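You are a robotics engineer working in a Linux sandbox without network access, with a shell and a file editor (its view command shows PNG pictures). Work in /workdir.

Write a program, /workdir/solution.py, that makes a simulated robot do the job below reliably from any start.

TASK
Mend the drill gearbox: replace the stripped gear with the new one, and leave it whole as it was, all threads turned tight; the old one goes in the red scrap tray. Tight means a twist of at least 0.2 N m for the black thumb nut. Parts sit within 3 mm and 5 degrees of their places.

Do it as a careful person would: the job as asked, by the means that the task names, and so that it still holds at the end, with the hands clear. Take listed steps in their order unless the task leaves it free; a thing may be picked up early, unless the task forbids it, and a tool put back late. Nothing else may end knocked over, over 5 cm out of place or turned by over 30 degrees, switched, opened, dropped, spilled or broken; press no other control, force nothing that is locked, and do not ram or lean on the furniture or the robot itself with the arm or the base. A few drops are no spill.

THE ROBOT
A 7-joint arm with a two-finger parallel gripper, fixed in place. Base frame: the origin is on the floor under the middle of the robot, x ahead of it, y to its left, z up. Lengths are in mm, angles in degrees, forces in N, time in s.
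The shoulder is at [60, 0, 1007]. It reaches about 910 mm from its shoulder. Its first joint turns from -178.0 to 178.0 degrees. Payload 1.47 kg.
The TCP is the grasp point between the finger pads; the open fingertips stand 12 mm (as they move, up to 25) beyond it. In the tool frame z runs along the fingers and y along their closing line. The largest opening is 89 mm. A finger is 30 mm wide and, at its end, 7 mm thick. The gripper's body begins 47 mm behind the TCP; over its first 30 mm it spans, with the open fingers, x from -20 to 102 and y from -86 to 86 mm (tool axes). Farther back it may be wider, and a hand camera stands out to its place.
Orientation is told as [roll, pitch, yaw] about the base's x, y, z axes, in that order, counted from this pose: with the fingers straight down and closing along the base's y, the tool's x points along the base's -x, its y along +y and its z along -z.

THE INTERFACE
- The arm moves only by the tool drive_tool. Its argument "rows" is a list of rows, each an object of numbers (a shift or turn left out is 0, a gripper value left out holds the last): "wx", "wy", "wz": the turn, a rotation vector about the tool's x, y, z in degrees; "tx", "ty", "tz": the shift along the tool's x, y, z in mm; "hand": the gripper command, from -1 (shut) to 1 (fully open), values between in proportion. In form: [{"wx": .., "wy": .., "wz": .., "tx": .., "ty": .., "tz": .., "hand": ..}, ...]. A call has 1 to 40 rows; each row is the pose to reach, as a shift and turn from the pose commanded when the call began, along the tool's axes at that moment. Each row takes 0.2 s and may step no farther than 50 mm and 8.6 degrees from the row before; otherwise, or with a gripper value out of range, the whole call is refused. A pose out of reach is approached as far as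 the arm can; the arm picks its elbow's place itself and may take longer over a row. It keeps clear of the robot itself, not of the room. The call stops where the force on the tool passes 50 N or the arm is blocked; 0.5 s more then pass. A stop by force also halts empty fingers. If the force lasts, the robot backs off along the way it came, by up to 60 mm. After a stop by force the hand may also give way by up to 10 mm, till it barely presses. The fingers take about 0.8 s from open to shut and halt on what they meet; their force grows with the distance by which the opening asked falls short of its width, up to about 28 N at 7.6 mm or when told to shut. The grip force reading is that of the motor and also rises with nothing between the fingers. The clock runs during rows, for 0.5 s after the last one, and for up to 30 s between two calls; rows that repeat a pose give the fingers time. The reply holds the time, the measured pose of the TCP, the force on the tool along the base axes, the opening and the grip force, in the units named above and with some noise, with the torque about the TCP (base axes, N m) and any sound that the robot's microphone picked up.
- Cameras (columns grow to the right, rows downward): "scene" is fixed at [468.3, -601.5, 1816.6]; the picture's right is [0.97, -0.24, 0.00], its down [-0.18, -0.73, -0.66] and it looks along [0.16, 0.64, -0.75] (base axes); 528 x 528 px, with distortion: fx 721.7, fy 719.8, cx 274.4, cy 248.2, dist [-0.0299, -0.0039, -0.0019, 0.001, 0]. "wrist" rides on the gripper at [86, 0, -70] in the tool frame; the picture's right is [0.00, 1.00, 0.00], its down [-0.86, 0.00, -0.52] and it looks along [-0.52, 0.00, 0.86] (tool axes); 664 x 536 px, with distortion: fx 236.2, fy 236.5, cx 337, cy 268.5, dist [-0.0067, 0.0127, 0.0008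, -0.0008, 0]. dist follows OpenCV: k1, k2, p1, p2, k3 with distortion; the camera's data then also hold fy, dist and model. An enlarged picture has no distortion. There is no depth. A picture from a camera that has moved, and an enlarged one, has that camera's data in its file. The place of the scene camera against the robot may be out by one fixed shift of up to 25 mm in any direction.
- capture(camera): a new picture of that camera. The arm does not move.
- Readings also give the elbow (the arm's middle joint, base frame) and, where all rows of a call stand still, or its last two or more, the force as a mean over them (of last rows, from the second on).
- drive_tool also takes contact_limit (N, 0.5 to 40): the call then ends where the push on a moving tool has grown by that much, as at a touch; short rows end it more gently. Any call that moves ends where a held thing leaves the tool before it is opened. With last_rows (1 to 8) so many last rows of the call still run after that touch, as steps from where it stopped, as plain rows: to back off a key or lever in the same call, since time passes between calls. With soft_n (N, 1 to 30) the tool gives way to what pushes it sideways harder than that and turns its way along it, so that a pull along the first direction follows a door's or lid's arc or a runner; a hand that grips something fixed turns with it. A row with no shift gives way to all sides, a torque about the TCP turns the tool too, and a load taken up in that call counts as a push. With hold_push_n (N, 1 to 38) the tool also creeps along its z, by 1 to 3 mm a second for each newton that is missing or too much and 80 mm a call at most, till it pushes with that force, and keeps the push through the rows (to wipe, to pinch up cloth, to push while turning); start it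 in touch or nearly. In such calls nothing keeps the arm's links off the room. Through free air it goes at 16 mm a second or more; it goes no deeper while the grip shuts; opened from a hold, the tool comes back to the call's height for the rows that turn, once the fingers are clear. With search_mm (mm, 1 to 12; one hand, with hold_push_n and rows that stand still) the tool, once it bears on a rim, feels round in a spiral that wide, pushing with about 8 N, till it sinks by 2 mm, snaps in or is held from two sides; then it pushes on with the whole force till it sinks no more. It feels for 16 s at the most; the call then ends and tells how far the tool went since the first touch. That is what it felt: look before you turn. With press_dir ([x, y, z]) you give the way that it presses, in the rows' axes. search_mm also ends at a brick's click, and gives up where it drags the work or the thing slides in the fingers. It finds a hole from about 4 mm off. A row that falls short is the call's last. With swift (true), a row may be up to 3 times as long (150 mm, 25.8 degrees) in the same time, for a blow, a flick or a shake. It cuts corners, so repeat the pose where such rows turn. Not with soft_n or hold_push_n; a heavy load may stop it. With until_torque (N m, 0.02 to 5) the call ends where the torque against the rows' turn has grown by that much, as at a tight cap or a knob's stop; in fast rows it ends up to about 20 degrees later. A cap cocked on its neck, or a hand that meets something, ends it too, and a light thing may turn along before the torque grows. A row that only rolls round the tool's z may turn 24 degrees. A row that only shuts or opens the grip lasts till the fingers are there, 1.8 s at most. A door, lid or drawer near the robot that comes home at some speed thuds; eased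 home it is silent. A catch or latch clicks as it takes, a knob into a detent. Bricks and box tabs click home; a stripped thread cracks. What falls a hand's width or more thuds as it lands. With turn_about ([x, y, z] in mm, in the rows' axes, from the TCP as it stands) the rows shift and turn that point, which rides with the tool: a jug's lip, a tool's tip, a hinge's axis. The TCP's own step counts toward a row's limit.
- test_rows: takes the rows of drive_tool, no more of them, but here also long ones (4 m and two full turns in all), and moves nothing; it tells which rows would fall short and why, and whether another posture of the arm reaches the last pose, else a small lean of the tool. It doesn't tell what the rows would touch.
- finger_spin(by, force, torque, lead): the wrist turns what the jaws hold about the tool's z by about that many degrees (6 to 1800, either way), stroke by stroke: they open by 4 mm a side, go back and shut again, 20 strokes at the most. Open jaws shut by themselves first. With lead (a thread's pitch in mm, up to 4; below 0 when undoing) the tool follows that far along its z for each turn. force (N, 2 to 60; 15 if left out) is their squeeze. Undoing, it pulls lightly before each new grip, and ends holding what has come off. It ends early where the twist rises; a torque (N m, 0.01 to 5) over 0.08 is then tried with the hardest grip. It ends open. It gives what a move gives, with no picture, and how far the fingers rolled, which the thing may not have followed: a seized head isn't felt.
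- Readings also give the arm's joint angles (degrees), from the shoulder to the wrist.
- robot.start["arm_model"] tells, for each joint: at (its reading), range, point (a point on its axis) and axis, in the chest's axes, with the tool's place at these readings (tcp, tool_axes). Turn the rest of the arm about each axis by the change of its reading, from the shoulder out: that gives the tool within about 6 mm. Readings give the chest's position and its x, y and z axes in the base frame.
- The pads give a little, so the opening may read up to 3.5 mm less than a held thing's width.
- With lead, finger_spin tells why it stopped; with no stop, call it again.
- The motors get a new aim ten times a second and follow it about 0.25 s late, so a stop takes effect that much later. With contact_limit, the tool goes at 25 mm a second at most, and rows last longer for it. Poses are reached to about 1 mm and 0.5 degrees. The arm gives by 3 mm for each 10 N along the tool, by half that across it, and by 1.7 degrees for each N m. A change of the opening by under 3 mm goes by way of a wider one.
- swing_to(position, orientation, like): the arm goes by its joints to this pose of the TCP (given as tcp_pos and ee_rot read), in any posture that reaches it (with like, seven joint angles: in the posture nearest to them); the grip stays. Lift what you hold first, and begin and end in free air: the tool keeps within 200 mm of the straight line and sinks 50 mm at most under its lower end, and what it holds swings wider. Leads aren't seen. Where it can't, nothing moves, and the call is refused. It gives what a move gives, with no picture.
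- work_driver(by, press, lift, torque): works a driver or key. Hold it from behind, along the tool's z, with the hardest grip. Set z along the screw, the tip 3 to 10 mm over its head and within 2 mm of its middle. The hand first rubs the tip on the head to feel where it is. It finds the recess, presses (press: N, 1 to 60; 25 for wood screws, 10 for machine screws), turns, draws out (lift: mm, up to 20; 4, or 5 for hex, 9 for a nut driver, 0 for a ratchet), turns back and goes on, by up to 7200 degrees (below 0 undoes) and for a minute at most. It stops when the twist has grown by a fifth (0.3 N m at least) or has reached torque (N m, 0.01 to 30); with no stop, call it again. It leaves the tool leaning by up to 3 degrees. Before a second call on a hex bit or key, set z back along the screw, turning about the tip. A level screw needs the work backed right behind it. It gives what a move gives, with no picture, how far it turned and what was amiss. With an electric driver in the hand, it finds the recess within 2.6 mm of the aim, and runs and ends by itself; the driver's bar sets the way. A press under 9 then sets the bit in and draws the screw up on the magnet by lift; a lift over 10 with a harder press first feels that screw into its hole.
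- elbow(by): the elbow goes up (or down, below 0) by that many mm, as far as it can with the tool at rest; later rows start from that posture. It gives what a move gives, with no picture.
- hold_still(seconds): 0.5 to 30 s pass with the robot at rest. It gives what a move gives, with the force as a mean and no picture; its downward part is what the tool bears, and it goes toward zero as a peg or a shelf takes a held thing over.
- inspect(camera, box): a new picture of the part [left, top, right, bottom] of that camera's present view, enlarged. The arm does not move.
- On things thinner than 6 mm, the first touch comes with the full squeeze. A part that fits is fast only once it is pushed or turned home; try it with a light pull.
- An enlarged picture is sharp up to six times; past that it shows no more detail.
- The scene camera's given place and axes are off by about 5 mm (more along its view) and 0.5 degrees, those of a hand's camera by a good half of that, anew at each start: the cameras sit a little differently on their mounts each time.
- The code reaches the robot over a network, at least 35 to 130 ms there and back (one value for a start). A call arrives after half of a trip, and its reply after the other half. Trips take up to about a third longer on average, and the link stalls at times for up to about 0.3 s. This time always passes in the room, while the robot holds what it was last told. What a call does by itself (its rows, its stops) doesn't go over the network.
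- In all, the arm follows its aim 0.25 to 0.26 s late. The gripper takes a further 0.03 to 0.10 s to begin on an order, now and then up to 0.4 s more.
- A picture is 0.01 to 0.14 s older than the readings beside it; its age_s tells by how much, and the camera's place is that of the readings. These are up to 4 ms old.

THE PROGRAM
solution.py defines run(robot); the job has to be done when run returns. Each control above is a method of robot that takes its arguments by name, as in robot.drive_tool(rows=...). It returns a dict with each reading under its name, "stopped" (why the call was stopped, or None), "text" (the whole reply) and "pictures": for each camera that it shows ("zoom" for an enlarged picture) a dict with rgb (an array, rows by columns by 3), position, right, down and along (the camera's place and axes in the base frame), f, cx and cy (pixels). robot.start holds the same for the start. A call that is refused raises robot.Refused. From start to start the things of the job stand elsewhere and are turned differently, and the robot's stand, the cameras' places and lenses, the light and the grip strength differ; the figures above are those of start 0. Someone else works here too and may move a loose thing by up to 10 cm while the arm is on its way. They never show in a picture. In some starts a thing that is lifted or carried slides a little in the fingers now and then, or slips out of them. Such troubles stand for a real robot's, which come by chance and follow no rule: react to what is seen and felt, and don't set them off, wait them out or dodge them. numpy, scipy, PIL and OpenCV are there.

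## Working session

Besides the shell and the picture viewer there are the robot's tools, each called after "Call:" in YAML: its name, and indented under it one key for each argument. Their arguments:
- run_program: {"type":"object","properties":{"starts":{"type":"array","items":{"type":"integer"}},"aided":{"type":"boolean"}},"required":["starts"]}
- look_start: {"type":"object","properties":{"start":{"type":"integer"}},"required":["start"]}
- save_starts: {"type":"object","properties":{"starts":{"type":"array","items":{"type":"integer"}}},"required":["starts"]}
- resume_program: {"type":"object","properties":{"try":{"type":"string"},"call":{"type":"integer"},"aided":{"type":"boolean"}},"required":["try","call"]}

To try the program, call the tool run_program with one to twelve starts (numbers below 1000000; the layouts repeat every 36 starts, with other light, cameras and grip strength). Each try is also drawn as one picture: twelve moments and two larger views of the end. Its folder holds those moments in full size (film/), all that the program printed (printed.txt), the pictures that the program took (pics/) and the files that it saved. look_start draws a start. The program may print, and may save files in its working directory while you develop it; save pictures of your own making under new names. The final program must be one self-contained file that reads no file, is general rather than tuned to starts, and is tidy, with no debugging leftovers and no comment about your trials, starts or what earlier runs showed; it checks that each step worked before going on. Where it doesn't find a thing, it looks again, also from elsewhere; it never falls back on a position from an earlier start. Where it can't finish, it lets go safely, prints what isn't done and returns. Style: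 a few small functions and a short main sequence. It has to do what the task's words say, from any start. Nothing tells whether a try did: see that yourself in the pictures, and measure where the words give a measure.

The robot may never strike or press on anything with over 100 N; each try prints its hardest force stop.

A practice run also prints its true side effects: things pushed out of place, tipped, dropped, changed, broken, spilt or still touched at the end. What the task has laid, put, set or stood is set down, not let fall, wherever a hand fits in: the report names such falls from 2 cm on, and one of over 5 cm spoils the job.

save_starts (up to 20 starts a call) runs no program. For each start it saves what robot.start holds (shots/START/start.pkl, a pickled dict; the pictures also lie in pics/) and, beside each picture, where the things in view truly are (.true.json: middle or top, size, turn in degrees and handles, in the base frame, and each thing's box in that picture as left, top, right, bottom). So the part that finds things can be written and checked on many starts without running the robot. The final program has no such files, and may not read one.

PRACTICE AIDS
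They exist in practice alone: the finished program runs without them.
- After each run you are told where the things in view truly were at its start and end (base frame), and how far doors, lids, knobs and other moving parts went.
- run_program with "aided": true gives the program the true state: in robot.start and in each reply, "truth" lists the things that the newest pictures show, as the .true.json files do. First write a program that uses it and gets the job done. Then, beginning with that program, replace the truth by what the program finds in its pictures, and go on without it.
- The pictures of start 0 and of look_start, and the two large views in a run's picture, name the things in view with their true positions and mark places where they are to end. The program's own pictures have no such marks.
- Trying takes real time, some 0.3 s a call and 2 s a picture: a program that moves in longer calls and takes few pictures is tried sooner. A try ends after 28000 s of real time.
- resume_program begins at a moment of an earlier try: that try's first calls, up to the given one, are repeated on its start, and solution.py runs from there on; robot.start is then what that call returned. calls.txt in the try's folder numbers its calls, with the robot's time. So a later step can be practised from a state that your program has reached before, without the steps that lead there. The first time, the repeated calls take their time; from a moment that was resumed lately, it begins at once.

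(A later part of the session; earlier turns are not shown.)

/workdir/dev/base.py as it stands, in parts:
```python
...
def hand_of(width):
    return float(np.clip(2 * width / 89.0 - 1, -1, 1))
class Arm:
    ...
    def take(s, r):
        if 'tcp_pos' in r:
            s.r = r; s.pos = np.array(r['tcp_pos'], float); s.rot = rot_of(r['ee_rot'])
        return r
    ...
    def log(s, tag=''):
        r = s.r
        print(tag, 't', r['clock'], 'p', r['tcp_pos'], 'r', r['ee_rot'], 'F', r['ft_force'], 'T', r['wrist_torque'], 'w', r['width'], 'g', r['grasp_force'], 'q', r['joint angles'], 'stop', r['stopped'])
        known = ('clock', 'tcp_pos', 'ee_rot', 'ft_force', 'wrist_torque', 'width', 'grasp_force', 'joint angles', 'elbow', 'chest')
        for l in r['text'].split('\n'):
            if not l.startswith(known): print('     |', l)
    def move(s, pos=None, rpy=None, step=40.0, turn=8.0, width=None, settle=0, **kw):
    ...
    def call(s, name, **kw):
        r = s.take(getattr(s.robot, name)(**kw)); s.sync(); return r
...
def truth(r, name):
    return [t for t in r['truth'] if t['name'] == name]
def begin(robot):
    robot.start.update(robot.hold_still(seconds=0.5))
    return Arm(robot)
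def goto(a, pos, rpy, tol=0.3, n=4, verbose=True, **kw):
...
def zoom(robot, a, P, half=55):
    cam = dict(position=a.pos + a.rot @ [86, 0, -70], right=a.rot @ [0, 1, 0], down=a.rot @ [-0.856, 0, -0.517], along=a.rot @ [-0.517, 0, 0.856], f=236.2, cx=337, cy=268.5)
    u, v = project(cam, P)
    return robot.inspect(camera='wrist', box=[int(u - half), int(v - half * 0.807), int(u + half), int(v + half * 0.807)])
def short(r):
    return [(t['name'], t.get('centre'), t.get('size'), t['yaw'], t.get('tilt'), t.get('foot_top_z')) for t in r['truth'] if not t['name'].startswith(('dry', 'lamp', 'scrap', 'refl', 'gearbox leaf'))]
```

Call:
resume_program:
  try: "004_start0"
  call: 33
  aided: true

```text
start 0: the program ran to its end; ended at 243 s after 26 calls; force stops 0; side effects: none; picture: runs/005_start0/film.png
truly, at the start (base frame, mm): new gear middle [606.0, 314.0, 754.0], turned -102.0 degrees; gearbox cover middle [715.0, 180.0, 858.0], turned -90.0 degrees; black thumb nut middle [715.0, 241.0, 875.0], turned -90.0 degrees; black thumb nut middle [715.0, 119.0, 875.0], turned -90.0 degrees; scrap top [615.0, 0.0, 744.0], turned -87.0 degrees; red scrap tray middle [615.0, 0.0, 752.0], turned -87.0 degrees
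truly, at the end (base frame, mm): new gear middle [606.0, 314.0, 754.0], turned -102.0 degrees; gearbox cover middle [715.0, 180.0, 858.0], turned -90.0 degrees; black thumb nut middle [715.0, 241.0, 875.0], turned -90.0 degrees; black thumb nut middle [599.0, 120.0, 747.0], turned 90.0 degrees; scrap top [615.0, 0.0, 744.0], turned -87.0 degrees; red scrap tray middle [615.0, 0.0, 752.0], turned -87.0 degrees; gearbox leaflet middle [943.0, 119.0, 873.0], turned -73.0 degrees; dry cell middle [640.0, -160.0, 765.0], turned -65.0 degrees; dry cell middle [730.0, -155.0, 765.0], turned -90.0 degrees; lamp head middle [625.0, -250.0, 758.0], turned 90.0 degrees; lamp handle middle [780.0, -240.0, 794.0], turned -78.0 degrees
e now lies on the row's line, as far along as the tool got
[('new gear', [606.0, 314.0, 754.0], [51.0, 51.0, 28.0], -102.0, 0, [740.0, 768.0]), ('gearbox cover', [715.0, 180.0, 858.0], [144.0, 70.0, 56.0], -90.0, 0, [830.0, 886.0]), ('black thumb nut', [715.0, 241.0, 875.0], [26.0, 26.0, 15.0], -90.0, 0, [868.0, 883.0]), ('black thumb nut', [599.0, 120.0, 748.0], [26.0, 26.0, 15.0], 90.0, 1, [740.0, 755.0]), ('red scrap tray', [615.0, 0.0, 752.0], [115.0, 100.0, 25.0], -87.0, 0, [740.0, 765.0])]
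open t 228.0 p [600.0, 119.8, 766.0] r [-0.1, 0.3, -0.1] F [0.2, -0.1, 0.5] T [0.01, 0.04, -0.01] w 44.9 g 0.0 q [-13.2, 35.9, 28.2, 107.3, -24.1, 43.0, -151.5] stop None
     | mean force: [-0.1, 0.0, 0.02]
     | joints allow a turn about the tool's z of: [360.0, -40.0]
   goto 0 [ 0.6  0.2 -0.4] [-0.1 -0.2 -0. ] 229.8
   goto 1 [-0.5  0.5 -0.6] [-0.1 -0.2 -0. ] 230.8
   goto 2 [ 0.  -0.6 -0.6] [0.  0.3 0. ] 231.8
   goto 3 [-0.6  0.5  0.7] [0.  0.3 0. ] 232.9
   goto 0 [-85.1 -88.3   1.1] [   0.23    0.1  -131.9 ] 235.7
   goto 1 [-85.6 -89.2   0.4] [   0.23    0.1  -131.4 ] 237.2
   goto 2 [-85.6 -89.2   0.6] [   0.23    0.1  -131.4 ] 238.0
   goto 3 [-85.6 -89.2   0.6] [   0.23    0.1  -131.4 ] 238.8
over t 238.8 p [629.4, 151.8, 930.6] r [0.0, -0.2, 48.6] F [0.1, 0.4, 0.7] T [-0.03, -0.01, -0.04] w 39.5 g 0.0 q [-32.5, 86.6, 112.2, 84.7, -88.5, 112.2, -175.5] stop None
     | out of reach, approached as far as the arm can: row 1 (row 1: joint 7 at its end (1 is at the shoulder); short by 8.0 mm and 8.0 degrees)
     | joints allow a turn about the tool's z of: [350.0, 0.0]
   goto 0 [-85.6 -89.2  36.6] [   0.23    0.1  -131.4 ] 239.6
   goto 1 [-85.6 -89.2  36.6] [   0.23    0.1  -131.4 ] 240.4
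   goto 2 [-85.6 -89.1  36.6] [   0.23    0.1  -131.4 ] 241.2
   goto 3 [-85.6 -89.1  36.6] [   0.23    0.1  -131.4 ] 241.9
at t 241.9 p [629.4, 151.9, 930.6] r [0.0, -0.2, 48.6] F [-1.4, 0.5, -0.4] T [0.02, -0.01, -0.01] w 39.5 g 0.0 q [-32.5, 86.6, 112.2, 84.7, -88.5, 112.2, -175.5] stop None
     | out of reach, approached as far as the arm can: row 1 (row 1: joint 7 at its end (1 is at the shoulder); short by 8.0 mm and 8.0 degrees)
     | joints allow a turn about the tool's z of: [350.0, 0.0]
shut t 243.3 p [629.4, 151.8, 930.6] r [0.0, -0.2, 48.6] F [-0.1, -0.6, 1.1] T [0.01, 0.02, 0.0] w 0.0 g 22.6 q [-32.5, 86.6, 112.2, 84.7, -88.5, 112.2, -175.5] stop None
     | mean force: [-0.06, -0.14, -0.15]
     | joints allow a turn about the tool's z of: [350.0, 0.0]
```

```bash
cd /workdir; ls runs; cat runs/004_start0/calls.txt | tail -12; cat $(ls -d runs/* | tail -1)/printed.txt
```

```text
002_start0
003_start0
004_start0
005_start0
22 90.3 s finger_spin
23 90.4 s inspect
24 90.5 s capture
25 91.5 s hold_still
26 156.0 s finger_spin
27 156.1 s capture
28 213.2 s finger_spin
29 213.3 s capture
30 213.4 s inspect
31 214.2 s drive_tool
32 214.3 s capture
33 214.4 s inspect
   goto 0 [-1.9  3.4 -1.3] [-0.1  0.1 -0.1] 216.9
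   goto 1 [ 0.9 -0.5 -0.4] [-0.1  0.1 -0.1] 217.9
   goto 2 [-0.4 -0.3  0.7] [ 0.3 -0.1  0. ] 218.9
   goto 3 [-0.2 -0.2  0.7] [-0.1  0.1 -0.1] 219.9
   goto 0 [ 0.8 -0.5  1.3] [ 0.2 -0.3  0.4] 221.5
   goto 1 [0.2 0.3 0.1] [-0.2  0.3 -0.1] 222.5
   goto 2 [0.1 0.2 0.1] [ 0.2 -0.3 -0.1] 223.5
   goto 3 [-0.1  0.1 -0.1] [-0.1  0.3 -0.1] 224.5
down t 226.3 p [600.0, 119.8, 766.0] r [-0.1, 0.3, -0.1] F [-0.4, 0.6, 0.8] T [0.03, 0.0, -0.02] w 26.2 g 27.8 q [-13.2, 35.9, 28.2, 107.4, -24.1, 43.0, -151.5] stop stopped in row 6: the force on the tool changed by as much as was asked; the commanded pose now lies on the row's line, as far along as the tool got
     | joints allow a turn about the tool's z of: [360.0, -40.0]
     | stopped in row 6: the force on the tool changed by as much as was asked; the commanded pose now lies on the row's line, as far along as the tool got
[('new gear', [606.0, 314.0, 754.0], [51.0, 51.0, 28.0], -102.0, 0, [740.0, 768.0]), ('gearbox cover', [715.0, 180.0, 858.0], [144.0, 70.0, 56.0], -90.0, 0, [830.0, 886.0]), ('black thumb nut', [715.0, 241.0, 875.0], [26.0, 26.0, 15.0], -90.0, 0, [868.0, 883.0]), ('black thumb nut', [599.0, 120.0, 748.0], [26.0, 26.0, 15.0], 90.0, 1, [740.0, 755.0]), ('red scrap tray', [615.0, 0.0, 752.0], [115.0, 100.0, 25.0], -87.0, 0, [740.0, 765.0])]
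open t 228.0 p [600.0, 119.8, 766.0] r [-0.1, 0.3, -0.1] F [0.2, -0.1, 0.5] T [0.01, 0.04, -0.01] w 44.9 g 0.0 q [-13.2, 35.9, 28.2, 107.3, -24.1, 43.0, -151.5] stop None
     | mean force: [-0.1, 0.0, 0.02]
     | joints allow a turn about the tool's z of: [360.0, -40.0]
   goto 0 [ 0.6  0.2 -0.4] [-0.1 -0.2 -0. ] 229.8
   goto 1 [-0.5  0.5 -0.6] [-0.1 -0.2 -0. ] 230.8
   goto 2 [ 0.  -0.6 -0.6] [0.  0.3 0. ] 231.8
   goto 3 [-0.6  0.5  0.7] [0.  0.3 0. ] 232.9
   goto 0 [-85.1 -88.3   1.1] [   0.23    0.1  -131.9 ] 235.7
   goto 1 [-85.6 -89.2   0.4] [   0.23    0.1  -131.4 ] 237.2
   goto 2 [-85.6 -89.2   0.6] [   0.23    0.1  -131.4 ] 238.0
   goto 3 [-85.6 -89.2   0.6] [   0.23    0.1  -131.4 ] 238.8
over t 238.8 p [629.4, 151.8, 930.6] r [0.0, -0.2, 48.6] F [0.1, 0.4, 0.7] T [-0.03, -0.01, -0.04] w 39.5 g 0.0 q [-32.5, 86.6, 112.2, 84.7, -88.5, 112.2, -175.5] stop None
     | out of reach, approached as far as the arm can: row 1 (row 1: joint 7 at its end (1 is at the shoulder); short by 8.0 mm and 8.0 degrees)
     | joints allow a turn about the tool's z of: [350.0, 0.0]
   goto 0 [-85.6 -89.2  36.6] [   0.23    0.1  -131.4 ] 239.6
   goto 1 [-85.6 -89.2  36.6] [   0.23    0.1  -131.4 ] 240.4
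   goto 2 [-85.6 -89.1  36.6] [   0.23    0.1  -131.4 ] 241.2
   goto 3 [-85.6 -89.1  36.6] [   0.23    0.1  -131.4 ] 241.9
at t 241.9 p [629.4, 151.9, 930.6] r [0.0, -0.2, 48.6] F [-1.4, 0.5, -0.4] T [0.02, -0.01, -0.01] w 39.5 g 0.0 q [-32.5, 86.6, 112.2, 84.7, -88.5, 112.2, -175.5] stop None
     | out of reach, approached as far as the arm can: row 1 (row 1: joint 7 at its end (1 is at the shoulder); short by 8.0 mm and 8.0 degrees)
     | joints allow a turn about the tool's z of: [350.0, 0.0]
shut t 243.3 p [629.4, 151.8, 930.6] r [0.0, -0.2, 48.6] F [-0.1, -0.6, 1.1] T [0.01, 0.02, 0.0] w 0.0 g 22.6 q [-32.5, 86.6, 112.2, 84.7, -88.5, 112.2, -175.5] stop None
     | mean force: [-0.06, -0.14, -0.15]
     | joints allow a turn about the tool's z of: [350.0, 0.0]
```

```bash
cd /workdir; cat runs/005_start0/calls.txt | tail -28; cat >> dev/base.py <<'EOF'
def roll(a, deg, dz=0.0, width=None, step=20.0, **kw):
    n = int(np.ceil(abs(deg) / step))
    rows = [dict(wz=deg * k / n, tz=dz * k / n) for k in range(1, n + 1)]
    if width is not None:
        for r in rows: r['hand'] = hand_of(width)
    return a.call('drive_tool', rows=rows, **kw)
EOF
cat > dev/e4.py <<'EOF'
def run(robot):
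    a = begin(robot)
    goto(a, [715, 241, 930], [0, 0, -90], n=1, width=36); a.log('over')
    goto(a, [715, 241, 894], [0, 0, -90], n=3); a.log('at')
    try:
        roll(a, 160 - a.r['joint angles'][6]); a.log('wound')
    except robot.Refused as e:
        print(e)
        roll(a, 120); roll(a, 160 - a.r['joint angles'][6]); a.log('wound')
    for k in range(3):
        a.move(width=0); a.log('shut')
        try:
            roll(a, -320, dz=-320/360); a.log('turn')
        except robot.Refused as e:
            print(e)
            roll(a, -320, dz=-320/360, step=8); a.log('turn')
        print(a.r.get('truth') and short(a.r))
        a.move(width=36); a.log('open')
        roll(a, 320); a.log('back')
    print(short(zoom(robot, a, [715, 241, 880])))
EOF
cat dev/base.py dev/e4.py > solution.py
```

```text
32 214.3 s capture
33 214.4 s inspect
34 215.5 s hold_still
35 215.6 s inspect
36 216.9 s drive_tool
37 217.9 s drive_tool
38 218.9 s drive_tool
39 219.9 s drive_tool
40 221.5 s drive_tool
41 222.5 s drive_tool
42 223.5 s drive_tool
43 224.5 s drive_tool
44 226.3 s drive_tool
45 226.4 s inspect
46 228.0 s drive_tool
47 229.8 s drive_tool
48 230.8 s drive_tool
49 231.8 s drive_tool
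50 232.9 s drive_tool
51 235.7 s drive_tool
52 237.2 s drive_tool
53 238.0 s drive_tool
54 238.8 s drive_tool
55 239.6 s drive_tool
56 240.4 s drive_tool
57 241.2 s drive_tool
58 241.9 s drive_tool
59 243.3 s drive_tool
```

Call:
resume_program:
  try: "005_start0"
  call: 50
  aided: true

```text
start 0: the program ran to its end; ended at 274 s after 19 calls; force stops 0; side effects: none; picture: runs/006_start0/film.png
truly, at the start (base frame, mm): new gear middle [606.0, 314.0, 754.0], turned -102.0 degrees; gearbox cover middle [715.0, 180.0, 858.0], turned -90.0 degrees; black thumb nut middle [715.0, 241.0, 875.0], turned -90.0 degrees; black thumb nut middle [715.0, 119.0, 875.0], turned -90.0 degrees; scrap top [615.0, 0.0, 744.0], turned -87.0 degrees; red scrap tray middle [615.0, 0.0, 752.0], turned -87.0 degrees
truly, at the end (base frame, mm): new gear middle [606.0, 314.0, 754.0], turned -102.0 degrees; gearbox cover middle [715.0, 180.0, 858.0], turned -90.0 degrees; black thumb nut middle [715.0, 241.0, 878.0], turned 151.0 degrees; black thumb nut middle [599.0, 120.0, 747.0], turned 90.0 degrees; scrap top [615.0, 0.0, 744.0], turned -87.0 degrees; gearbox leaflet middle [943.0, 119.0, 873.0], turned -73.0 degrees; red scrap tray middle [615.0, 0.0, 752.0], turned -87.0 degrees; dry cell middle [730.0, -155.0, 765.0], turned -90.0 degrees; blue tray middle [670.0, 630.0, 760.0], turned -90.0 degrees; dry cell middle [640.0, -160.0, 765.0], turned -65.0 degrees
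.3, 0.3] T [0.0, 0.02, -0.02] w 35.7 g 0.0 q [8.8, 57.9, 28.1, 44.6, -23.6, 81.8, -157.3] stop None
     | mean force: [0.13, 0.13, 0.17]
     | joints allow a turn about the tool's z of: [350.0, -20.0]
back t 263.8 p [714.4, 238.8, 895.8] r [0.3, -0.2, 44.6] F [-0.7, 0.5, -0.9] T [0.04, -0.02, -0.02] w 35.7 g 0.0 q [28.4, 55.9, -19.7, 46.4, 16.8, 79.8, 149.3] stop None
     | joints allow a turn about the tool's z of: [30.0, -340.0]
shut t 265.0 p [713.4, 239.8, 896.8] r [0.3, -0.2, 45.3] F [-1.2, 2.3, 1.4] T [-0.03, 0.0, 0.02] w 26.0 g 27.1 q [28.3, 55.9, -19.5, 46.3, 16.7, 79.9, 148.8] stop None
     | mean force: [-1.13, 0.86, 0.45]
     | joints allow a turn about the tool's z of: [30.0, -340.0]
turn t 268.8 p [713.3, 240.9, 897.2] r [0.3, 0.3, 5.5] F [-4.9, 3.5, 0.7] T [0.07, 0.13, -0.02] w 25.6 g 28.1 q [8.8, 57.7, 27.9, 44.7, -23.2, 81.7, -157.3] stop None
     | joints allow a turn about the tool's z of: [350.0, -20.0]
[('new gear', [606.0, 314.0, 754.0], [51.0, 51.0, 28.0], -102.0, 0, [740.0, 768.0]), ('gearbox cover', [715.0, 180.0, 858.0], [144.0, 70.0, 56.0], -90.0, 0, [830.0, 886.0]), ('black thumb nut', [715.0, 241.0, 878.0], [26.0, 26.0, 15.0], 150.0, 0, [871.0, 886.0]), ('black thumb nut', [599.0, 120.0, 747.0], [26.0, 26.0, 15.0], 90.0, 0, [740.0, 755.0]), ('red scrap tray', [615.0, 0.0, 752.0], [115.0, 100.0, 25.0], -87.0, 0, [740.0, 765.0]), ('blue tray', [670.0, 630.0, 760.0], [310.0, 360.0, 40.0], -90.0, 0, [740.0, 780.0])]
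open t 270.2 p [713.3, 240.8, 897.3] r [0.2, 0.3, 5.6] F [0.5, 0.5, 0.9] T [0.01, 0.03, 0.0] w 35.7 g 0.1 q [8.8, 57.7, 27.9, 44.7, -23.2, 81.8, -157.4] stop None
     | mean force: [0.33, 0.51, -0.26]
     | joints allow a turn about the tool's z of: [350.0, -20.0]
back t 274.0 p [714.8, 240.1, 898.1] r [0.2, -0.3, 44.8] F [-0.3, 0.7, -1.2] T [-0.04, -0.02, 0.01] w 35.7 g 0.1 q [28.3, 56.3, -19.8, 45.4, 17.0, 80.3, 149.3] stop None
     | joints allow a turn about the tool's z of: [30.0, -340.0]
[('new gear', [606.0, 314.0, 754.0], [51.0, 51.0, 28.0], -102.0, 0, [740.0, 768.0]), ('gearbox cover', [715.0, 180.0, 858.0], [144.0, 70.0, 56.0], -90.0, 0, [830.0, 886.0]), ('black thumb nut', [715.0, 241.0, 878.0], [26.0, 26.0, 15.0], 151.0, 0, [871.0, 886.0]), ('black thumb nut', [599.0, 120.0, 747.0], [26.0, 26.0, 15.0], 90.0, 0, [740.0, 755.0]), ('red scrap tray', [615.0, 0.0, 752.0], [115.0, 100.0, 25.0], -87.0, 0, [740.0, 765.0]), ('blue tray', [670.0, 630.0, 760.0], [310.0, 360.0, 40.0], -90.0, 0, [740.0, 780.0])]
```

```bash
cd /workdir; cat $(ls -d runs/* | tail -1)/printed.txt | grep -v "joints allow" | cut -c1-260
```

```text
   goto 0 [-0.4 -0.2  0. ] [0.5 0.3 0.1] 237.2
over t 237.2 p [714.6, 240.8, 930.0] r [-0.3, 0.5, -89.9] F [0.0, -0.2, 0.2] T [-0.01, 0.01, 0.02] w 35.4 g 0.0 q [14.7, 58.3, 16.1, 35.5, -13.2, 87.3, -66.1] stop None
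   goto 0 [1.7 1.1 0.4] [-0.2 -0.1  0.2] 238.3
   goto 1 [-1.6  0.7 -0.2] [-0.2 -0.1 -0.4] 239.3
   goto 2 [ 1.2 -0.1  0.2] [-0.2 -0.1  0.2] 240.3
at t 240.3 p [716.2, 240.9, 894.2] r [0.1, -0.2, -89.8] F [-0.1, -0.6, 0.2] T [0.01, 0.01, 0.04] w 35.4 g 0.0 q [13.7, 56.8, 16.0, 44.3, -13.7, 80.2, -65.2] stop None
wound t 243.3 p [715.9, 239.1, 894.5] r [0.1, -0.1, 44.8] F [-0.5, 0.3, -0.6] T [-0.01, 0.0, -0.02] w 35.4 g 0.0 q [27.5, 56.4, -17.9, 45.3, 15.2, 79.9, 149.8] stop None
shut t 244.5 p [714.8, 241.0, 894.8] r [0.2, -0.1, 45.0] F [-3.0, 1.4, 0.2] T [-0.02, -0.05, -0.02] w 24.7 g 28.1 q [27.5, 56.4, -17.7, 45.3, 15.2, 80.0, 149.8] stop None
     | mean force: [-2.27, 0.64, 0.4]
turn t 248.4 p [714.7, 241.1, 895.3] r [0.0, 0.2, 5.5] F [0.1, 3.6, -0.8] T [-0.03, -0.01, -0.03] w 25.1 g 27.6 q [8.8, 58.5, 28.8, 43.9, -24.4, 82.1, -157.1] stop None
[('new gear', [606.0, 314.0, 754.0], [51.0, 51.0, 28.0], -102.0, 0, [740.0, 768.0]), ('gearbox cover', [715.0, 180.0, 858.0], [144.0, 70.0, 56.0], -90.0, 0, [830.0, 886.0]), ('black thumb nut', [715.0, 241.0, 876.0], [26.0, 26.0, 15.0], -130.0, 0, [869.0, 884.
open t 249.9 p [714.7, 241.1, 895.5] r [0.0, 0.2, 5.7] F [0.7, 0.1, 0.9] T [0.0, -0.02, 0.02] w 36.1 g 0.1 q [8.8, 58.5, 28.8, 43.8, -24.4, 82.1, -157.3] stop None
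     | mean force: [-0.15, 0.18, -0.17]
back t 253.7 p [715.1, 238.3, 895.3] r [0.2, -0.2, 44.6] F [0.7, 0.8, 1.1] T [-0.02, 0.04, 0.0] w 36.1 g 0.0 q [28.1, 55.9, -19.1, 46.4, 16.2, 79.5, 149.5] stop None
shut t 254.8 p [713.8, 240.1, 894.9] r [0.3, -0.2, 44.8] F [-3.1, 1.7, 0.3] T [0.03, 0.05, 0.01] w 25.6 g 28.2 q [28.2, 55.9, -19.0, 46.5, 16.3, 79.5, 149.4] stop None
     | mean force: [-2.1, 0.7, 0.91]
turn t 258.6 p [713.5, 241.2, 895.8] r [0.1, 0.3, 5.5] F [-4.0, 0.8, -0.1] T [0.03, 0.16, 0.0] w 25.6 g 27.9 q [8.8, 58.0, 28.1, 44.5, -23.6, 81.8, -157.2] stop None
[('new gear', [606.0, 314.0, 754.0], [51.0, 51.0, 28.0], -102.0, 0, [740.0, 768.0]), ('gearbox cover', [715.0, 180.0, 858.0], [144.0, 70.0, 56.0], -90.0, 0, [830.0, 886.0]), ('black thumb nut', [715.0, 241.0, 877.0], [26.0, 26.0, 15.0], -168.0, 0, [870.0, 885.
open t 260.0 p [713.5, 241.1, 895.9] r [0.1, 0.3, 5.6] F [-0.6, 0.3, 0.3] T [0.0, 0.02, -0.02] w 35.7 g 0.0 q [8.8, 57.9, 28.1, 44.6, -23.6, 81.8, -157.3] stop None
     | mean force: [0.13, 0.13, 0.17]
back t 263.8 p [714.4, 238.8, 895.8] r [0.3, -0.2, 44.6] F [-0.7, 0.5, -0.9] T [0.04, -0.02, -0.02] w 35.7 g 0.0 q [28.4, 55.9, -19.7, 46.4, 16.8, 79.8, 149.3] stop None
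shut t 265.0 p [713.4, 239.8, 896.8] r [0.3, -0.2, 45.3] F [-1.2, 2.3, 1.4] T [-0.03, 0.0, 0.02] w 26.0 g 27.1 q [28.3, 55.9, -19.5, 46.3, 16.7, 79.9, 148.8] stop None
     | mean force: [-1.13, 0.86, 0.45]
turn t 268.8 p [713.3, 240.9, 897.2] r [0.3, 0.3, 5.5] F [-4.9, 3.5, 0.7] T [0.07, 0.13, -0.02] w 25.6 g 28.1 q [8.8, 57.7, 27.9, 44.7, -23.2, 81.7, -157.3] stop None
[('new gear', [606.0, 314.0, 754.0], [51.0, 51.0, 28.0], -102.0, 0, [740.0, 768.0]), ('gearbox cover', [715.0, 180.0, 858.0], [144.0, 70.0, 56.0], -90.0, 0, [830.0, 886.0]), ('black thumb nut', [715.0, 241.0, 878.0], [26.0, 26.0, 15.0], 150.0, 0, [871.0, 886.0
open t 270.2 p [713.3, 240.8, 897.3] r [0.2, 0.3, 5.6] F [0.5, 0.5, 0.9] T [0.01, 0.03, 0.0] w 35.7 g 0.1 q [8.8, 57.7, 27.9, 44.7, -23.2, 81.8, -157.4] stop None
     | mean force: [0.33, 0.51, -0.26]
back t 274.0 p [714.8, 240.1, 898.1] r [0.2, -0.3, 44.8] F [-0.3, 0.7, -1.2] T [-0.04, -0.02, 0.01] w 35.7 g 0.1 q [28.3, 56.3, -19.8, 45.4, 17.0, 80.3, 149.3] stop None
[('new gear', [606.0, 314.0, 754.0], [51.0, 51.0, 28.0], -102.0, 0, [740.0, 768.0]), ('gearbox cover', [715.0, 180.0, 858.0], [144.0, 70.0, 56.0], -90.0, 0, [830.0, 886.0]), ('black thumb nut', [715.0, 241.0, 878.0], [26.0, 26.0, 15.0], 151.0, 0, [871.0, 886.0
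```

```bash
cd /workdir; cat > dev/e5.py <<'EOF'
def run(robot):
    a = Arm(robot)
    c = np.array(truth(robot.start, 'gearbox cover')[0]['centre'])
    a.move([c[0], c[1], 1000], [0, 0, -90]); 
    a.move([c[0], c[1], 940], [0, 0, -90]); 
    def show(tag):
        er = Rot.from_matrix(a.rot @ a.cr.T).as_rotvec(degrees=True)
        print(tag, 'cmd', a.cp, 'meas', a.pos, 'err', a.pos - a.cp, er, a.r['joint angles'], a.r['clock'])
    show('arr')
    for k in range(3):
        a.take(robot.hold_still(seconds=1)); show('hold')
    for d in ([0.3,0,0],)*4 + ([-0.3,0,0],)*5 + ([0,0.3,0],)*3 + ([0,-0.3,0],)*3 + ([0,0,-3],)*3+ ([0,0,3],)*2 + ([2,0,0],)*2+ ([-2,0,0],)*2:
        a.move(a.cp + d); show(str(d))
    for k in range(2):
        a.move(a.cp + [0,0,20]); show('up')
        a.move(a.cp + [0,0,-20], step=5); show('down')
EOF
cat dev/base.py dev/e5.py > solution.py
```

```text
(no output)
```

Call:
run_program:
  starts: [4,0]
  aided: true

```text
start 4: the program ran to its end; ended at 31 s after 33 calls; force stops 0; side effects: none; picture: runs/007_start4/film.png
truly, at the start (base frame, mm): new gear middle [639.0, -121.0, 754.0], turned -17.0 degrees; gearbox cover middle [615.0, 80.0, 858.0], turned -90.0 degrees; black thumb nut middle [615.0, 141.0, 875.0], turned -90.0 degrees; black thumb nut middle [615.0, 19.0, 875.0], turned -90.0 degrees; scrap top [515.0, -100.0, 744.0], turned -87.0 degrees
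truly, at the end (base frame, mm): new gear middle [639.0, -121.0, 754.0], turned -17.0 degrees; gearbox cover middle [615.0, 80.0, 858.0], turned -90.0 degrees; black thumb nut middle [615.0, 141.0, 875.0], turned -90.0 degrees; black thumb nut middle [615.0, 19.0, 875.0], turned -90.0 degrees; scrap top [515.0, -100.0, 744.0], turned -87.0 degrees; gearbox leaflet middle [811.0, 59.0, 873.0], turned -89.0 degrees; red scrap tray middle [515.0, -100.0, 752.0], turned -87.0 degrees; dry cell middle [630.0, -255.0, 765.0], turned -90.0 degrees; dry cell middle [540.0, -260.0, 765.0], turned -65.0 degrees
65.8, -92.1] 17.1
[0, 0.3, 0] cmd [614.7  80.9 940. ] meas [614.4  81.3 940.5] err [-0.3  0.4  0.5] [ 0.   0.1 -0.1] [41.8, 23.1, -39.7, 97.0, 15.9, 65.8, -92.1] 17.8
[0, -0.3, 0] cmd [614.7  80.6 940. ] meas [614.4  81.3 940.5] err [-0.3  0.7  0.5] [ 0.   0.1 -0.1] [41.8, 23.1, -39.7, 97.0, 15.9, 65.8, -92.1] 18.6
[0, -0.3, 0] cmd [614.7  80.3 940. ] meas [614.9  80.  940.4] err [ 0.2 -0.3  0.4] [ 0.   0.1 -0.1] [41.7, 23.1, -39.7, 97.0, 15.9, 65.8, -92.3] 19.4
[0, -0.3, 0] cmd [614.7  80.  940. ] meas [614.9  80.  940.4] err [0.2 0.  0.4] [ 0.   0.1 -0.1] [41.7, 23.1, -39.7, 97.0, 15.9, 65.8, -92.3] 20.2
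[0, 0, -3] cmd [614.7  80.  937. ] meas [614.9  79.8 936.9] err [ 0.2 -0.2 -0.1] [ 0.   0.1 -0.1] [41.6, 23.3, -39.5, 97.3, 16.1, 65.3, -92.4] 20.9
[0, 0, -3] cmd [614.7  80.  934. ] meas [613.9  79.9 934.2] err [-0.8 -0.1  0.2] [ 0.   0.1 -0.1] [41.7, 23.1, -39.5, 98.0, 16.0, 64.7, -92.4] 21.7
[0, 0, -3] cmd [614.7  80.  931. ] meas [614.4  80.4 930.5] err [-0.3  0.4 -0.5] [-0.1  0.1 -0.1] [41.5, 23.6, -39.3, 98.0, 16.2, 64.4, -92.4] 22.6
[0, 0, 3] cmd [614.7  80.  934. ] meas [614.3  80.3 934.3] err [-0.4  0.3  0.3] [ 0.   0.1 -0.1] [41.6, 23.3, -39.3, 97.8, 16.0, 64.8, -92.3] 23.4
[0, 0, 3] cmd [614.7  80.  937. ] meas [614.6  79.3 936.4] err [-0.1 -0.7 -0.6] [ 0.   0.1 -0.1] [41.4, 23.2, -39.3, 97.4, 15.9, 65.2, -92.4] 24.1
[2, 0, 0] cmd [616.7  80.  937. ] meas [616.4  80.  936.6] err [-0.3  0.  -0.4] [ 0.   0.1 -0.1] [41.2, 23.6, -39.2, 96.9, 16.1, 65.4, -92.4] 24.9
[2, 0, 0] cmd [618.7  80.  937. ] meas [618.8  80.1 937.4] err [0.1 0.1 0.4] [ 0.   0.1 -0.1] [40.9, 24.0, -39.0, 96.2, 16.3, 65.7, -92.5] 25.7
[-2, 0, 0] cmd [616.7  80.  937. ] meas [616.3  79.8 937.2] err [-0.4 -0.2  0.2] [ 0.   0.1 -0.1] [41.1, 23.5, -39.1, 96.9, 16.1, 65.4, -92.3] 26.4
[-2, 0, 0] cmd [614.7  80.  937. ] meas [615.2  80.  937.4] err [0.5 0.  0.4] [ 0.   0.1 -0.1] [41.3, 23.2, -39.2, 97.3, 15.9, 65.3, -92.3] 27.2
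up cmd [614.7  80.  957. ] meas [614.1  79.2 956.9] err [-0.6 -0.8 -0.1] [ 0.   0.1 -0.1] [41.3, 21.9, -39.4, 95.6, 14.8, 67.9, -91.5] 28.0
down cmd [614.7  80.  937. ] meas [614.   81.1 937.1] err [-0.7  1.1  0.1] [ 0.   0.1 -0.1] [41.0, 22.9, -38.6, 97.5, 15.5, 65.2, -91.9] 29.3
up cmd [614.7  80.  957. ] meas [613.5  80.6 956.8] err [-1.2  0.6 -0.2] [ 0.   0.1 -0.1] [42.7, 22.2, -40.9, 95.7, 15.5, 68.0, -91.9] 30.1
down cmd [614.7  80.  937. ] meas [614.2  80.2 937. ] err [-0.5  0.2  0. ] [-0.1  0.2 -0.1] [42.1, 23.3, -40.0, 97.4, 16.2, 65.3, -92.4] 31.5

start 0: the program ran to its end; ended at 33 s after 33 calls; force stops 0; side effects: none; picture: runs/007_start0/film.png
truly, at the start (base frame, mm): new gear middle [606.0, 314.0, 754.0], turned -102.0 degrees; gearbox cover middle [715.0, 180.0, 858.0], turned -90.0 degrees; black thumb nut middle [715.0, 241.0, 875.0], turned -90.0 degrees; black thumb nut middle [715.0, 119.0, 875.0], turned -90.0 degrees; scrap top [615.0, 0.0, 744.0], turned -87.0 degrees; red scrap tray middle [615.0, 0.0, 752.0], turned -87.0 degrees
truly, at the end (base frame, mm): new gear middle [606.0, 314.0, 754.0], turned -102.0 degrees; gearbox cover middle [715.0, 180.0, 858.0], turned -90.0 degrees; black thumb nut middle [715.0, 241.0, 875.0], turned -90.0 degrees; black thumb nut middle [715.0, 119.0, 875.0], turned -90.0 degrees; scrap top [615.0, 0.0, 744.0], turned -87.0 degrees; gearbox leaflet middle [943.0, 119.0, 873.0], turned -73.0 degrees; red scrap tray middle [615.0, 0.0, 752.0], turned -87.0 degrees; dry cell middle [730.0, -155.0, 765.0], turned -90.0 degrees; dry cell middle [640.0, -160.0, 765.0], turned -65.0 degrees
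-86.2] 17.6
[0, 0.3, 0] cmd [714.7 180.9 940. ] meas [714.9 181.  939.5] err [ 0.2  0.1 -0.5] [ 0.2 -0.  -0.1] [32.8, 53.1, -38.9, 50.0, 30.4, 84.8, -86.0] 18.4
[0, -0.3, 0] cmd [714.7 180.6 940. ] meas [715.  181.  939.6] err [ 0.3  0.4 -0.4] [ 0.2 -0.  -0.1] [32.8, 53.1, -38.9, 50.0, 30.4, 84.8, -86.0] 19.2
[0, -0.3, 0] cmd [714.7 180.3 940. ] meas [715.  181.  939.6] err [ 0.3  0.7 -0.4] [ 0.2 -0.  -0.1] [32.8, 53.1, -38.9, 50.0, 30.4, 84.8, -86.0] 20.0
[0, -0.3, 0] cmd [714.7 180.  940. ] meas [714.5 180.1 939.4] err [-0.2  0.1 -0.6] [ 0.2 -0.  -0.1] [32.9, 52.9, -38.9, 50.3, 30.4, 84.7, -86.2] 20.8
[0, 0, -3] cmd [714.7 180.  937. ] meas [715.7 180.1 936.4] err [ 1.   0.1 -0.6] [ 0.2 -0.  -0.1] [32.7, 53.2, -38.8, 50.3, 30.4, 84.4, -86.2] 21.6
[0, 0, -3] cmd [714.7 180.  934. ] meas [715.7 181.2 933.2] err [ 1.   1.2 -0.8] [ 0.2 -0.  -0.1] [32.9, 53.3, -38.7, 50.6, 30.5, 84.0, -86.1] 22.4
[0, 0, -3] cmd [714.7 180.  931. ] meas [714.7 179.7 930.7] err [ 0.  -0.3 -0.3] [ 0.2 -0.  -0.1] [33.4, 52.8, -38.8, 52.1, 30.4, 83.2, -86.5] 23.2
[0, 0, 3] cmd [714.7 180.  934. ] meas [714.2 180.1 932.8] err [-0.5  0.1 -1.2] [ 0.2 -0.  -0.1] [33.2, 52.8, -38.8, 51.7, 30.3, 83.5, -86.3] 24.0
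[0, 0, 3] cmd [714.7 180.  937. ] meas [714.6 180.5 936.9] err [-0.1  0.5 -0.1] [ 0.2 -0.1 -0.1] [33.0, 52.7, -38.7, 51.0, 30.2, 84.0, -86.2] 24.7
[2, 0, 0] cmd [716.7 180.  937. ] meas [717.1 180.1 935.6] err [ 0.4  0.1 -1.4] [ 0.2 -0.  -0.1] [32.2, 53.6, -38.4, 49.4, 30.3, 84.7, -86.0] 25.5
[2, 0, 0] cmd [718.7 180.  937. ] meas [719.1 179.2 935.7] err [ 0.4 -0.8 -1.3] [ 0.2 -0.  -0.1] [31.6, 54.2, -38.2, 48.1, 30.4, 85.1, -85.8] 26.3
[-2, 0, 0] cmd [716.7 180.  937. ] meas [717.6 179.7 936.9] err [ 0.9 -0.3 -0.1] [ 0.2 -0.1 -0.1] [32.1, 53.7, -38.3, 49.0, 30.3, 84.9, -85.9] 27.1
[-2, 0, 0] cmd [714.7 180.  937. ] meas [715.3 179.3 937.7] err [ 0.6 -0.7  0.7] [ 0.2 -0.1 -0.1] [32.7, 52.9, -38.5, 50.6, 30.1, 84.3, -86.2] 27.9
up cmd [714.7 180.  957. ] meas [713.6 181.3 958.2] err [-1.1  1.3  1.2] [ 0.2 -0.1 -0.1] [31.5, 52.7, -38.0, 46.7, 29.6, 87.6, -85.1] 28.8
down cmd [714.7 180.  937. ] meas [714.3 181.6 936.9] err [-0.4  1.6 -0.1] [ 0.2 -0.  -0.1] [32.7, 52.6, -37.8, 50.9, 29.5, 84.0, -85.8] 30.2
up cmd [714.7 180.  957. ] meas [714.6 180.9 957.2] err [-0.1  0.9  0.2] [ 0.2 -0.1 -0.1] [31.0, 52.9, -37.3, 46.3, 29.1, 87.5, -84.9] 31.2
down cmd [714.7 180.  937. ] meas [715.2 180.  937.8] err [0.5 0.  0.8] [ 0.2 -0.  -0.1] [32.2, 52.6, -37.1, 50.5, 29.0, 84.2, -85.7] 32.5
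```

```bash
cd /workdir; for d in $(ls -d runs/* | tail -2); do echo $d; cat $d/printed.txt | cut -c1-260; done
```

```text
runs/007_start0
arr cmd [715. 180. 940.] meas [713.8 180.6 942.4] err [-1.2  0.6  2.4] [ 0.2 -0.  -0.1] [32.9, 52.8, -39.1, 50.1, 30.5, 85.1, -86.1] 4.2
hold cmd [715. 180. 940.] meas [714.  180.6 942.1] err [-1.   0.6  2.1] [ 0.2 -0.  -0.1] [33.0, 52.8, -39.2, 50.2, 30.5, 85.0, -86.1] 5.8
hold cmd [715. 180. 940.] meas [714.  180.7 942.1] err [-1.   0.7  2.1] [ 0.2 -0.  -0.1] [33.0, 52.8, -39.2, 50.2, 30.5, 85.0, -86.1] 7.3
hold cmd [715. 180. 940.] meas [714.1 180.6 942.1] err [-0.9  0.6  2.1] [ 0.2 -0.  -0.1] [33.0, 52.8, -39.2, 50.2, 30.5, 85.0, -86.1] 8.9
[0.3, 0, 0] cmd [715.3 180.  940. ] meas [715.  180.2 941.9] err [-0.3  0.2  1.9] [ 0.2 -0.  -0.1] [32.7, 53.1, -39.0, 49.6, 30.5, 85.2, -86.0] 9.7
[0.3, 0, 0] cmd [715.6 180.  940. ] meas [715.  180.6 940.6] err [-0.6  0.6  0.6] [ 0.2 -0.  -0.1] [32.7, 53.1, -39.0, 49.8, 30.5, 85.0, -86.1] 10.5
[0.3, 0, 0] cmd [715.9 180.  940. ] meas [716.  180.2 940.8] err [0.1 0.2 0.8] [ 0.2 -0.  -0.1] [32.4, 53.4, -38.9, 49.2, 30.6, 85.3, -86.0] 11.3
[0.3, 0, 0] cmd [716.2 180.  940. ] meas [716.  180.4 939.7] err [-0.2  0.4 -0.3] [ 0.2 -0.  -0.1] [32.5, 53.4, -38.9, 49.4, 30.6, 85.1, -86.0] 12.1
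[-0.3, 0, 0] cmd [715.9 180.  940. ] meas [716.  180.4 940.9] err [0.1 0.4 0.9] [ 0.2 -0.  -0.1] [32.4, 53.3, -38.9, 49.2, 30.5, 85.2, -86.0] 12.9
[-0.3, 0, 0] cmd [715.6 180.  940. ] meas [716.  180.3 940.9] err [0.4 0.3 0.9] [ 0.2 -0.  -0.1] [32.4, 53.3, -38.9, 49.2, 30.5, 85.2, -86.0] 13.7
[-0.3, 0, 0] cmd [715.3 180.  940. ] meas [715.7 179.2 940.5] err [ 0.4 -0.8  0.5] [ 0.2 -0.  -0.1] [32.5, 53.2, -38.9, 49.6, 30.5, 85.1, -86.1] 14.5
[-0.3, 0, 0] cmd [715. 180. 940.] meas [715.7 179.7 940.4] err [ 0.7 -0.3  0.4] [ 0.2 -0.  -0.1] [32.5, 53.2, -38.9, 49.5, 30.5, 85.1, -86.1] 15.3
[-0.3, 0, 0] cmd [714.7 180.  940. ] meas [714.9 180.  939.8] err [ 0.2  0.  -0.2] [ 0.2 -0.1 -0.1] [32.9, 52.9, -39.0, 50.3, 30.4, 84.7, -86.2] 16.1
[0, 0.3, 0] cmd [714.7 180.3 940. ] meas [714.8 180.  939.7] err [ 0.1 -0.3 -0.3] [ 0.2 -0.  -0.1] [32.9, 52.9, -39.0, 50.3, 30.4, 84.7, -86.2] 16.9
[0, 0.3, 0] cmd [714.7 180.6 940. ] meas [714.8 180.  939.7] err [ 0.1 -0.6 -0.3] [ 0.2 -0.  -0.1] [32.9, 52.9, -39.0, 50.3, 30.4, 84.7, -86.2] 17.6
[0, 0.3, 0] cmd [714.7 180.9 940. ] meas [714.9 181.  939.5] err [ 0.2  0.1 -0.5] [ 0.2 -0.  -0.1] [32.8, 53.1, -38.9, 50.0, 30.4, 84.8, -86.0] 18.4
[0, -0.3, 0] cmd [714.7 180.6 940. ] meas [715.  181.  939.6] err [ 0.3  0.4 -0.4] [ 0.2 -0.  -0.1] [32.8, 53.1, -38.9, 50.0, 30.4, 84.8, -86.0] 19.2
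[0, -0.3, 0] cmd [714.7 180.3 940. ] meas [715.  181.  939.6] err [ 0.3  0.7 -0.4] [ 0.2 -0.  -0.1] [32.8, 53.1, -38.9, 50.0, 30.4, 84.8, -86.0] 20.0
[0, -0.3, 0] cmd [714.7 180.  940. ] meas [714.5 180.1 939.4] err [-0.2  0.1 -0.6] [ 0.2 -0.  -0.1] [32.9, 52.9, -38.9, 50.3, 30.4, 84.7, -86.2] 20.8
[0, 0, -3] cmd [714.7 180.  937. ] meas [715.7 180.1 936.4] err [ 1.   0.1 -0.6] [ 0.2 -0.  -0.1] [32.7, 53.2, -38.8, 50.3, 30.4, 84.4, -86.2] 21.6
[0, 0, -3] cmd [714.7 180.  934. ] meas [715.7 181.2 933.2] err [ 1.   1.2 -0.8] [ 0.2 -0.  -0.1] [32.9, 53.3, -38.7, 50.6, 30.5, 84.0, -86.1] 22.4
[0, 0, -3] cmd [714.7 180.  931. ] meas [714.7 179.7 930.7] err [ 0.  -0.3 -0.3] [ 0.2 -0.  -0.1] [33.4, 52.8, -38.8, 52.1, 30.4, 83.2, -86.5] 23.2
[0, 0, 3] cmd [714.7 180.  934. ] meas [714.2 180.1 932.8] err [-0.5  0.1 -1.2] [ 0.2 -0.  -0.1] [33.2, 52.8, -38.8, 51.7, 30.3, 83.5, -86.3] 24.0
[0, 0, 3] cmd [714.7 180.  937. ] meas [714.6 180.5 936.9] err [-0.1  0.5 -0.1] [ 0.2 -0.1 -0.1] [33.0, 52.7, -38.7, 51.0, 30.2, 84.0, -86.2] 24.7
[2, 0, 0] cmd [716.7 180.  937. ] meas [717.1 180.1 935.6] err [ 0.4  0.1 -1.4] [ 0.2 -0.  -0.1] [32.2, 53.6, -38.4, 49.4, 30.3, 84.7, -86.0] 25.5
[2, 0, 0] cmd [718.7 180.  937. ] meas [719.1 179.2 935.7] err [ 0.4 -0.8 -1.3] [ 0.2 -0.  -0.1] [31.6, 54.2, -38.2, 48.1, 30.4, 85.1, -85.8] 26.3
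[-2, 0, 0] cmd [716.7 180.  937. ] meas [717.6 179.7 936.9] err [ 0.9 -0.3 -0.1] [ 0.2 -0.1 -0.1] [32.1, 53.7, -38.3, 49.0, 30.3, 84.9, -85.9] 27.1
[-2, 0, 0] cmd [714.7 180.  937. ] meas [715.3 179.3 937.7] err [ 0.6 -0.7  0.7] [ 0.2 -0.1 -0.1] [32.7, 52.9, -38.5, 50.6, 30.1, 84.3, -86.2] 27.9
up cmd [714.7 180.  957. ] meas [713.6 181.3 958.2] err [-1.1  1.3  1.2] [ 0.2 -0.1 -0.1] [31.5, 52.7, -38.0, 46.7, 29.6, 87.6, -85.1] 28.8
down cmd [714.7 180.  937. ] meas [714.3 181.6 936.9] err [-0.4  1.6 -0.1] [ 0.2 -0.  -0.1] [32.7, 52.6, -37.8, 50.9, 29.5, 84.0, -85.8] 30.2
up cmd [714.7 180.  957. ] meas [714.6 180.9 957.2] err [-0.1  0.9  0.2] [ 0.2 -0.1 -0.1] [31.0, 52.9, -37.3, 46.3, 29.1, 87.5, -84.9] 31.2
down cmd [714.7 180.  937. ] meas [715.2 180.  937.8] err [0.5 0.  0.8] [ 0.2 -0.  -0.1] [32.2, 52.6, -37.1, 50.5, 29.0, 84.2, -85.7] 32.5
runs/007_start4
arr cmd [615.  80. 940.] meas [615.2  80.1 940.9] err [0.2 0.1 0.9] [ 0.   0.1 -0.1] [41.7, 23.2, -39.7, 96.8, 16.0, 66.0, -92.3] 3.9
hold cmd [615.  80. 940.] meas [614.8  79.7 940.7] err [-0.2 -0.3  0.7] [ 0.   0.1 -0.1] [41.7, 23.1, -39.8, 97.0, 15.9, 65.8, -92.3] 5.5
hold cmd [615.  80. 940.] meas [614.8  79.7 940.7] err [-0.2 -0.3  0.7] [ 0.   0.1 -0.1] [41.7, 23.1, -39.8, 97.0, 15.9, 65.8, -92.3] 7.0
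hold cmd [615.  80. 940.] meas [614.8  79.7 940.7] err [-0.2 -0.3  0.7] [ 0.   0.1 -0.1] [41.7, 23.1, -39.8, 97.0, 15.9, 65.8, -92.3] 8.6
[0.3, 0, 0] cmd [615.3  80.  940. ] meas [614.8  79.7 940.7] err [-0.5 -0.3  0.7] [ 0.   0.1 -0.1] [41.7, 23.1, -39.8, 97.0, 15.9, 65.8, -92.3] 9.4
[0.3, 0, 0] cmd [615.6  80.  940. ] meas [615.4  80.5 940.5] err [-0.2  0.5  0.5] [ 0.   0.1 -0.1] [41.7, 23.3, -39.7, 96.8, 16.0, 65.9, -92.3] 10.1
[0.3, 0, 0] cmd [615.9  80.  940. ] meas [616.1  80.2 940.7] err [0.2 0.2 0.7] [ 0.   0.1 -0.1] [41.6, 23.4, -39.7, 96.6, 16.1, 65.9, -92.4] 10.9
[0.3, 0, 0] cmd [616.2  80.  940. ] meas [616.   80.2 940.7] err [-0.2  0.2  0.7] [ 0.   0.1 -0.1] [41.6, 23.4, -39.7, 96.6, 16.1, 65.9, -92.4] 11.7
[-0.3, 0, 0] cmd [615.9  80.  940. ] meas [616.   80.2 940.7] err [0.1 0.2 0.7] [ 0.   0.1 -0.1] [41.6, 23.4, -39.7, 96.6, 16.1, 65.9, -92.4] 12.4
[-0.3, 0, 0] cmd [615.6  80.  940. ] meas [616.   80.2 940.7] err [0.4 0.2 0.7] [ 0.   0.1 -0.1] [41.6, 23.4, -39.7, 96.6, 16.1, 65.9, -92.4] 13.2
[-0.3, 0, 0] cmd [615.3  80.  940. ] meas [615.5  80.8 940.5] err [0.2 0.8 0.5] [ 0.   0.1 -0.1] [41.7, 23.2, -39.7, 96.8, 16.0, 65.9, -92.2] 13.9
[-0.3, 0, 0] cmd [615.  80. 940.] meas [615.5  80.7 940.5] err [0.5 0.7 0.5] [ 0.   0.1 -0.1] [41.7, 23.3, -39.7, 96.8, 16.0, 65.9, -92.2] 14.7
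[-0.3, 0, 0] cmd [614.7  80.  940. ] meas [614.6  79.7 940.7] err [-0.1 -0.3  0.7] [ 0.   0.1 -0.1] [41.7, 23.1, -39.7, 97.0, 15.9, 65.8, -92.3] 15.5
[0, 0.3, 0] cmd [614.7  80.3 940. ] meas [615.3  80.7 940.4] err [0.6 0.4 0.4] [ 0.   0.1 -0.1] [41.7, 23.3, -39.6, 96.8, 16.0, 65.9, -92.2] 16.2
[0, 0.3, 0] cmd [614.7  80.6 940. ] meas [614.4  81.4 940.7] err [-0.3  0.8  0.7] [ 0.   0.1 -0.1] [41.8, 23.1, -39.7, 97.0, 15.9, 65.8, -92.1] 17.1
[0, 0.3, 0] cmd [614.7  80.9 940. ] meas [614.4  81.3 940.5] err [-0.3  0.4  0.5] [ 0.   0.1 -0.1] [41.8, 23.1, -39.7, 97.0, 15.9, 65.8, -92.1] 17.8
[0, -0.3, 0] cmd [614.7  80.6 940. ] meas [614.4  81.3 940.5] err [-0.3  0.7  0.5] [ 0.   0.1 -0.1] [41.8, 23.1, -39.7, 97.0, 15.9, 65.8, -92.1] 18.6
[0, -0.3, 0] cmd [614.7  80.3 940. ] meas [614.9  80.  940.4] err [ 0.2 -0.3  0.4] [ 0.   0.1 -0.1] [41.7, 23.1, -39.7, 97.0, 15.9, 65.8, -92.3] 19.4
[0, -0.3, 0] cmd [614.7  80.  940. ] meas [614.9  80.  940.4] err [0.2 0.  0.4] [ 0.   0.1 -0.1] [41.7, 23.1, -39.7, 97.0, 15.9, 65.8, -92.3] 20.2
[0, 0, -3] cmd [614.7  80.  937. ] meas [614.9  79.8 936.9] err [ 0.2 -0.2 -0.1] [ 0.   0.1 -0.1] [41.6, 23.3, -39.5, 97.3, 16.1, 65.3, -92.4] 20.9
[0, 0, -3] cmd [614.7  80.  934. ] meas [613.9  79.9 934.2] err [-0.8 -0.1  0.2] [ 0.   0.1 -0.1] [41.7, 23.1, -39.5, 98.0, 16.0, 64.7, -92.4] 21.7
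[0, 0, -3] cmd [614.7  80.  931. ] meas [614.4  80.4 930.5] err [-0.3  0.4 -0.5] [-0.1  0.1 -0.1] [41.5, 23.6, -39.3, 98.0, 16.2, 64.4, -92.4] 22.6
[0, 0, 3] cmd [614.7  80.  934. ] meas [614.3  80.3 934.3] err [-0.4  0.3  0.3] [ 0.   0.1 -0.1] [41.6, 23.3, -39.3, 97.8, 16.0, 64.8, -92.3] 23.4
[0, 0, 3] cmd [614.7  80.  937. ] meas [614.6  79.3 936.4] err [-0.1 -0.7 -0.6] [ 0.   0.1 -0.1] [41.4, 23.2, -39.3, 97.4, 15.9, 65.2, -92.4] 24.1
[2, 0, 0] cmd [616.7  80.  937. ] meas [616.4  80.  936.6] err [-0.3  0.  -0.4] [ 0.   0.1 -0.1] [41.2, 23.6, -39.2, 96.9, 16.1, 65.4, -92.4] 24.9
[2, 0, 0] cmd [618.7  80.  937. ] meas [618.8  80.1 937.4] err [0.1 0.1 0.4] [ 0.   0.1 -0.1] [40.9, 24.0, -39.0, 96.2, 16.3, 65.7, -92.5] 25.7
[-2, 0, 0] cmd [616.7  80.  937. ] meas [616.3  79.8 937.2] err [-0.4 -0.2  0.2] [ 0.   0.1 -0.1] [41.1, 23.5, -39.1, 96.9, 16.1, 65.4, -92.3] 26.4
[-2, 0, 0] cmd [614.7  80.  937. ] meas [615.2  80.  937.4] err [0.5 0.  0.4] [ 0.   0.1 -0.1] [41.3, 23.2, -39.2, 97.3, 15.9, 65.3, -92.3] 27.2
up cmd [614.7  80.  957. ] meas [614.1  79.2 956.9] err [-0.6 -0.8 -0.1] [ 0.   0.1 -0.1] [41.3, 21.9, -39.4, 95.6, 14.8, 67.9, -91.5] 28.0
down cmd [614.7  80.  937. ] meas [614.   81.1 937.1] err [-0.7  1.1  0.1] [ 0.   0.1 -0.1] [41.0, 22.9, -38.6, 97.5, 15.5, 65.2, -91.9] 29.3
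up cmd [614.7  80.  957. ] meas [613.5  80.6 956.8] err [-1.2  0.6 -0.2] [ 0.   0.1 -0.1] [42.7, 22.2, -40.9, 95.7, 15.5, 68.0, -91.9] 30.1
down cmd [614.7  80.  937. ] meas [614.2  80.2 937. ] err [-0.5  0.2  0. ] [-0.1  0.2 -0.1] [42.1, 23.3, -40.0, 97.4, 16.2, 65.3, -92.4] 31.5
```

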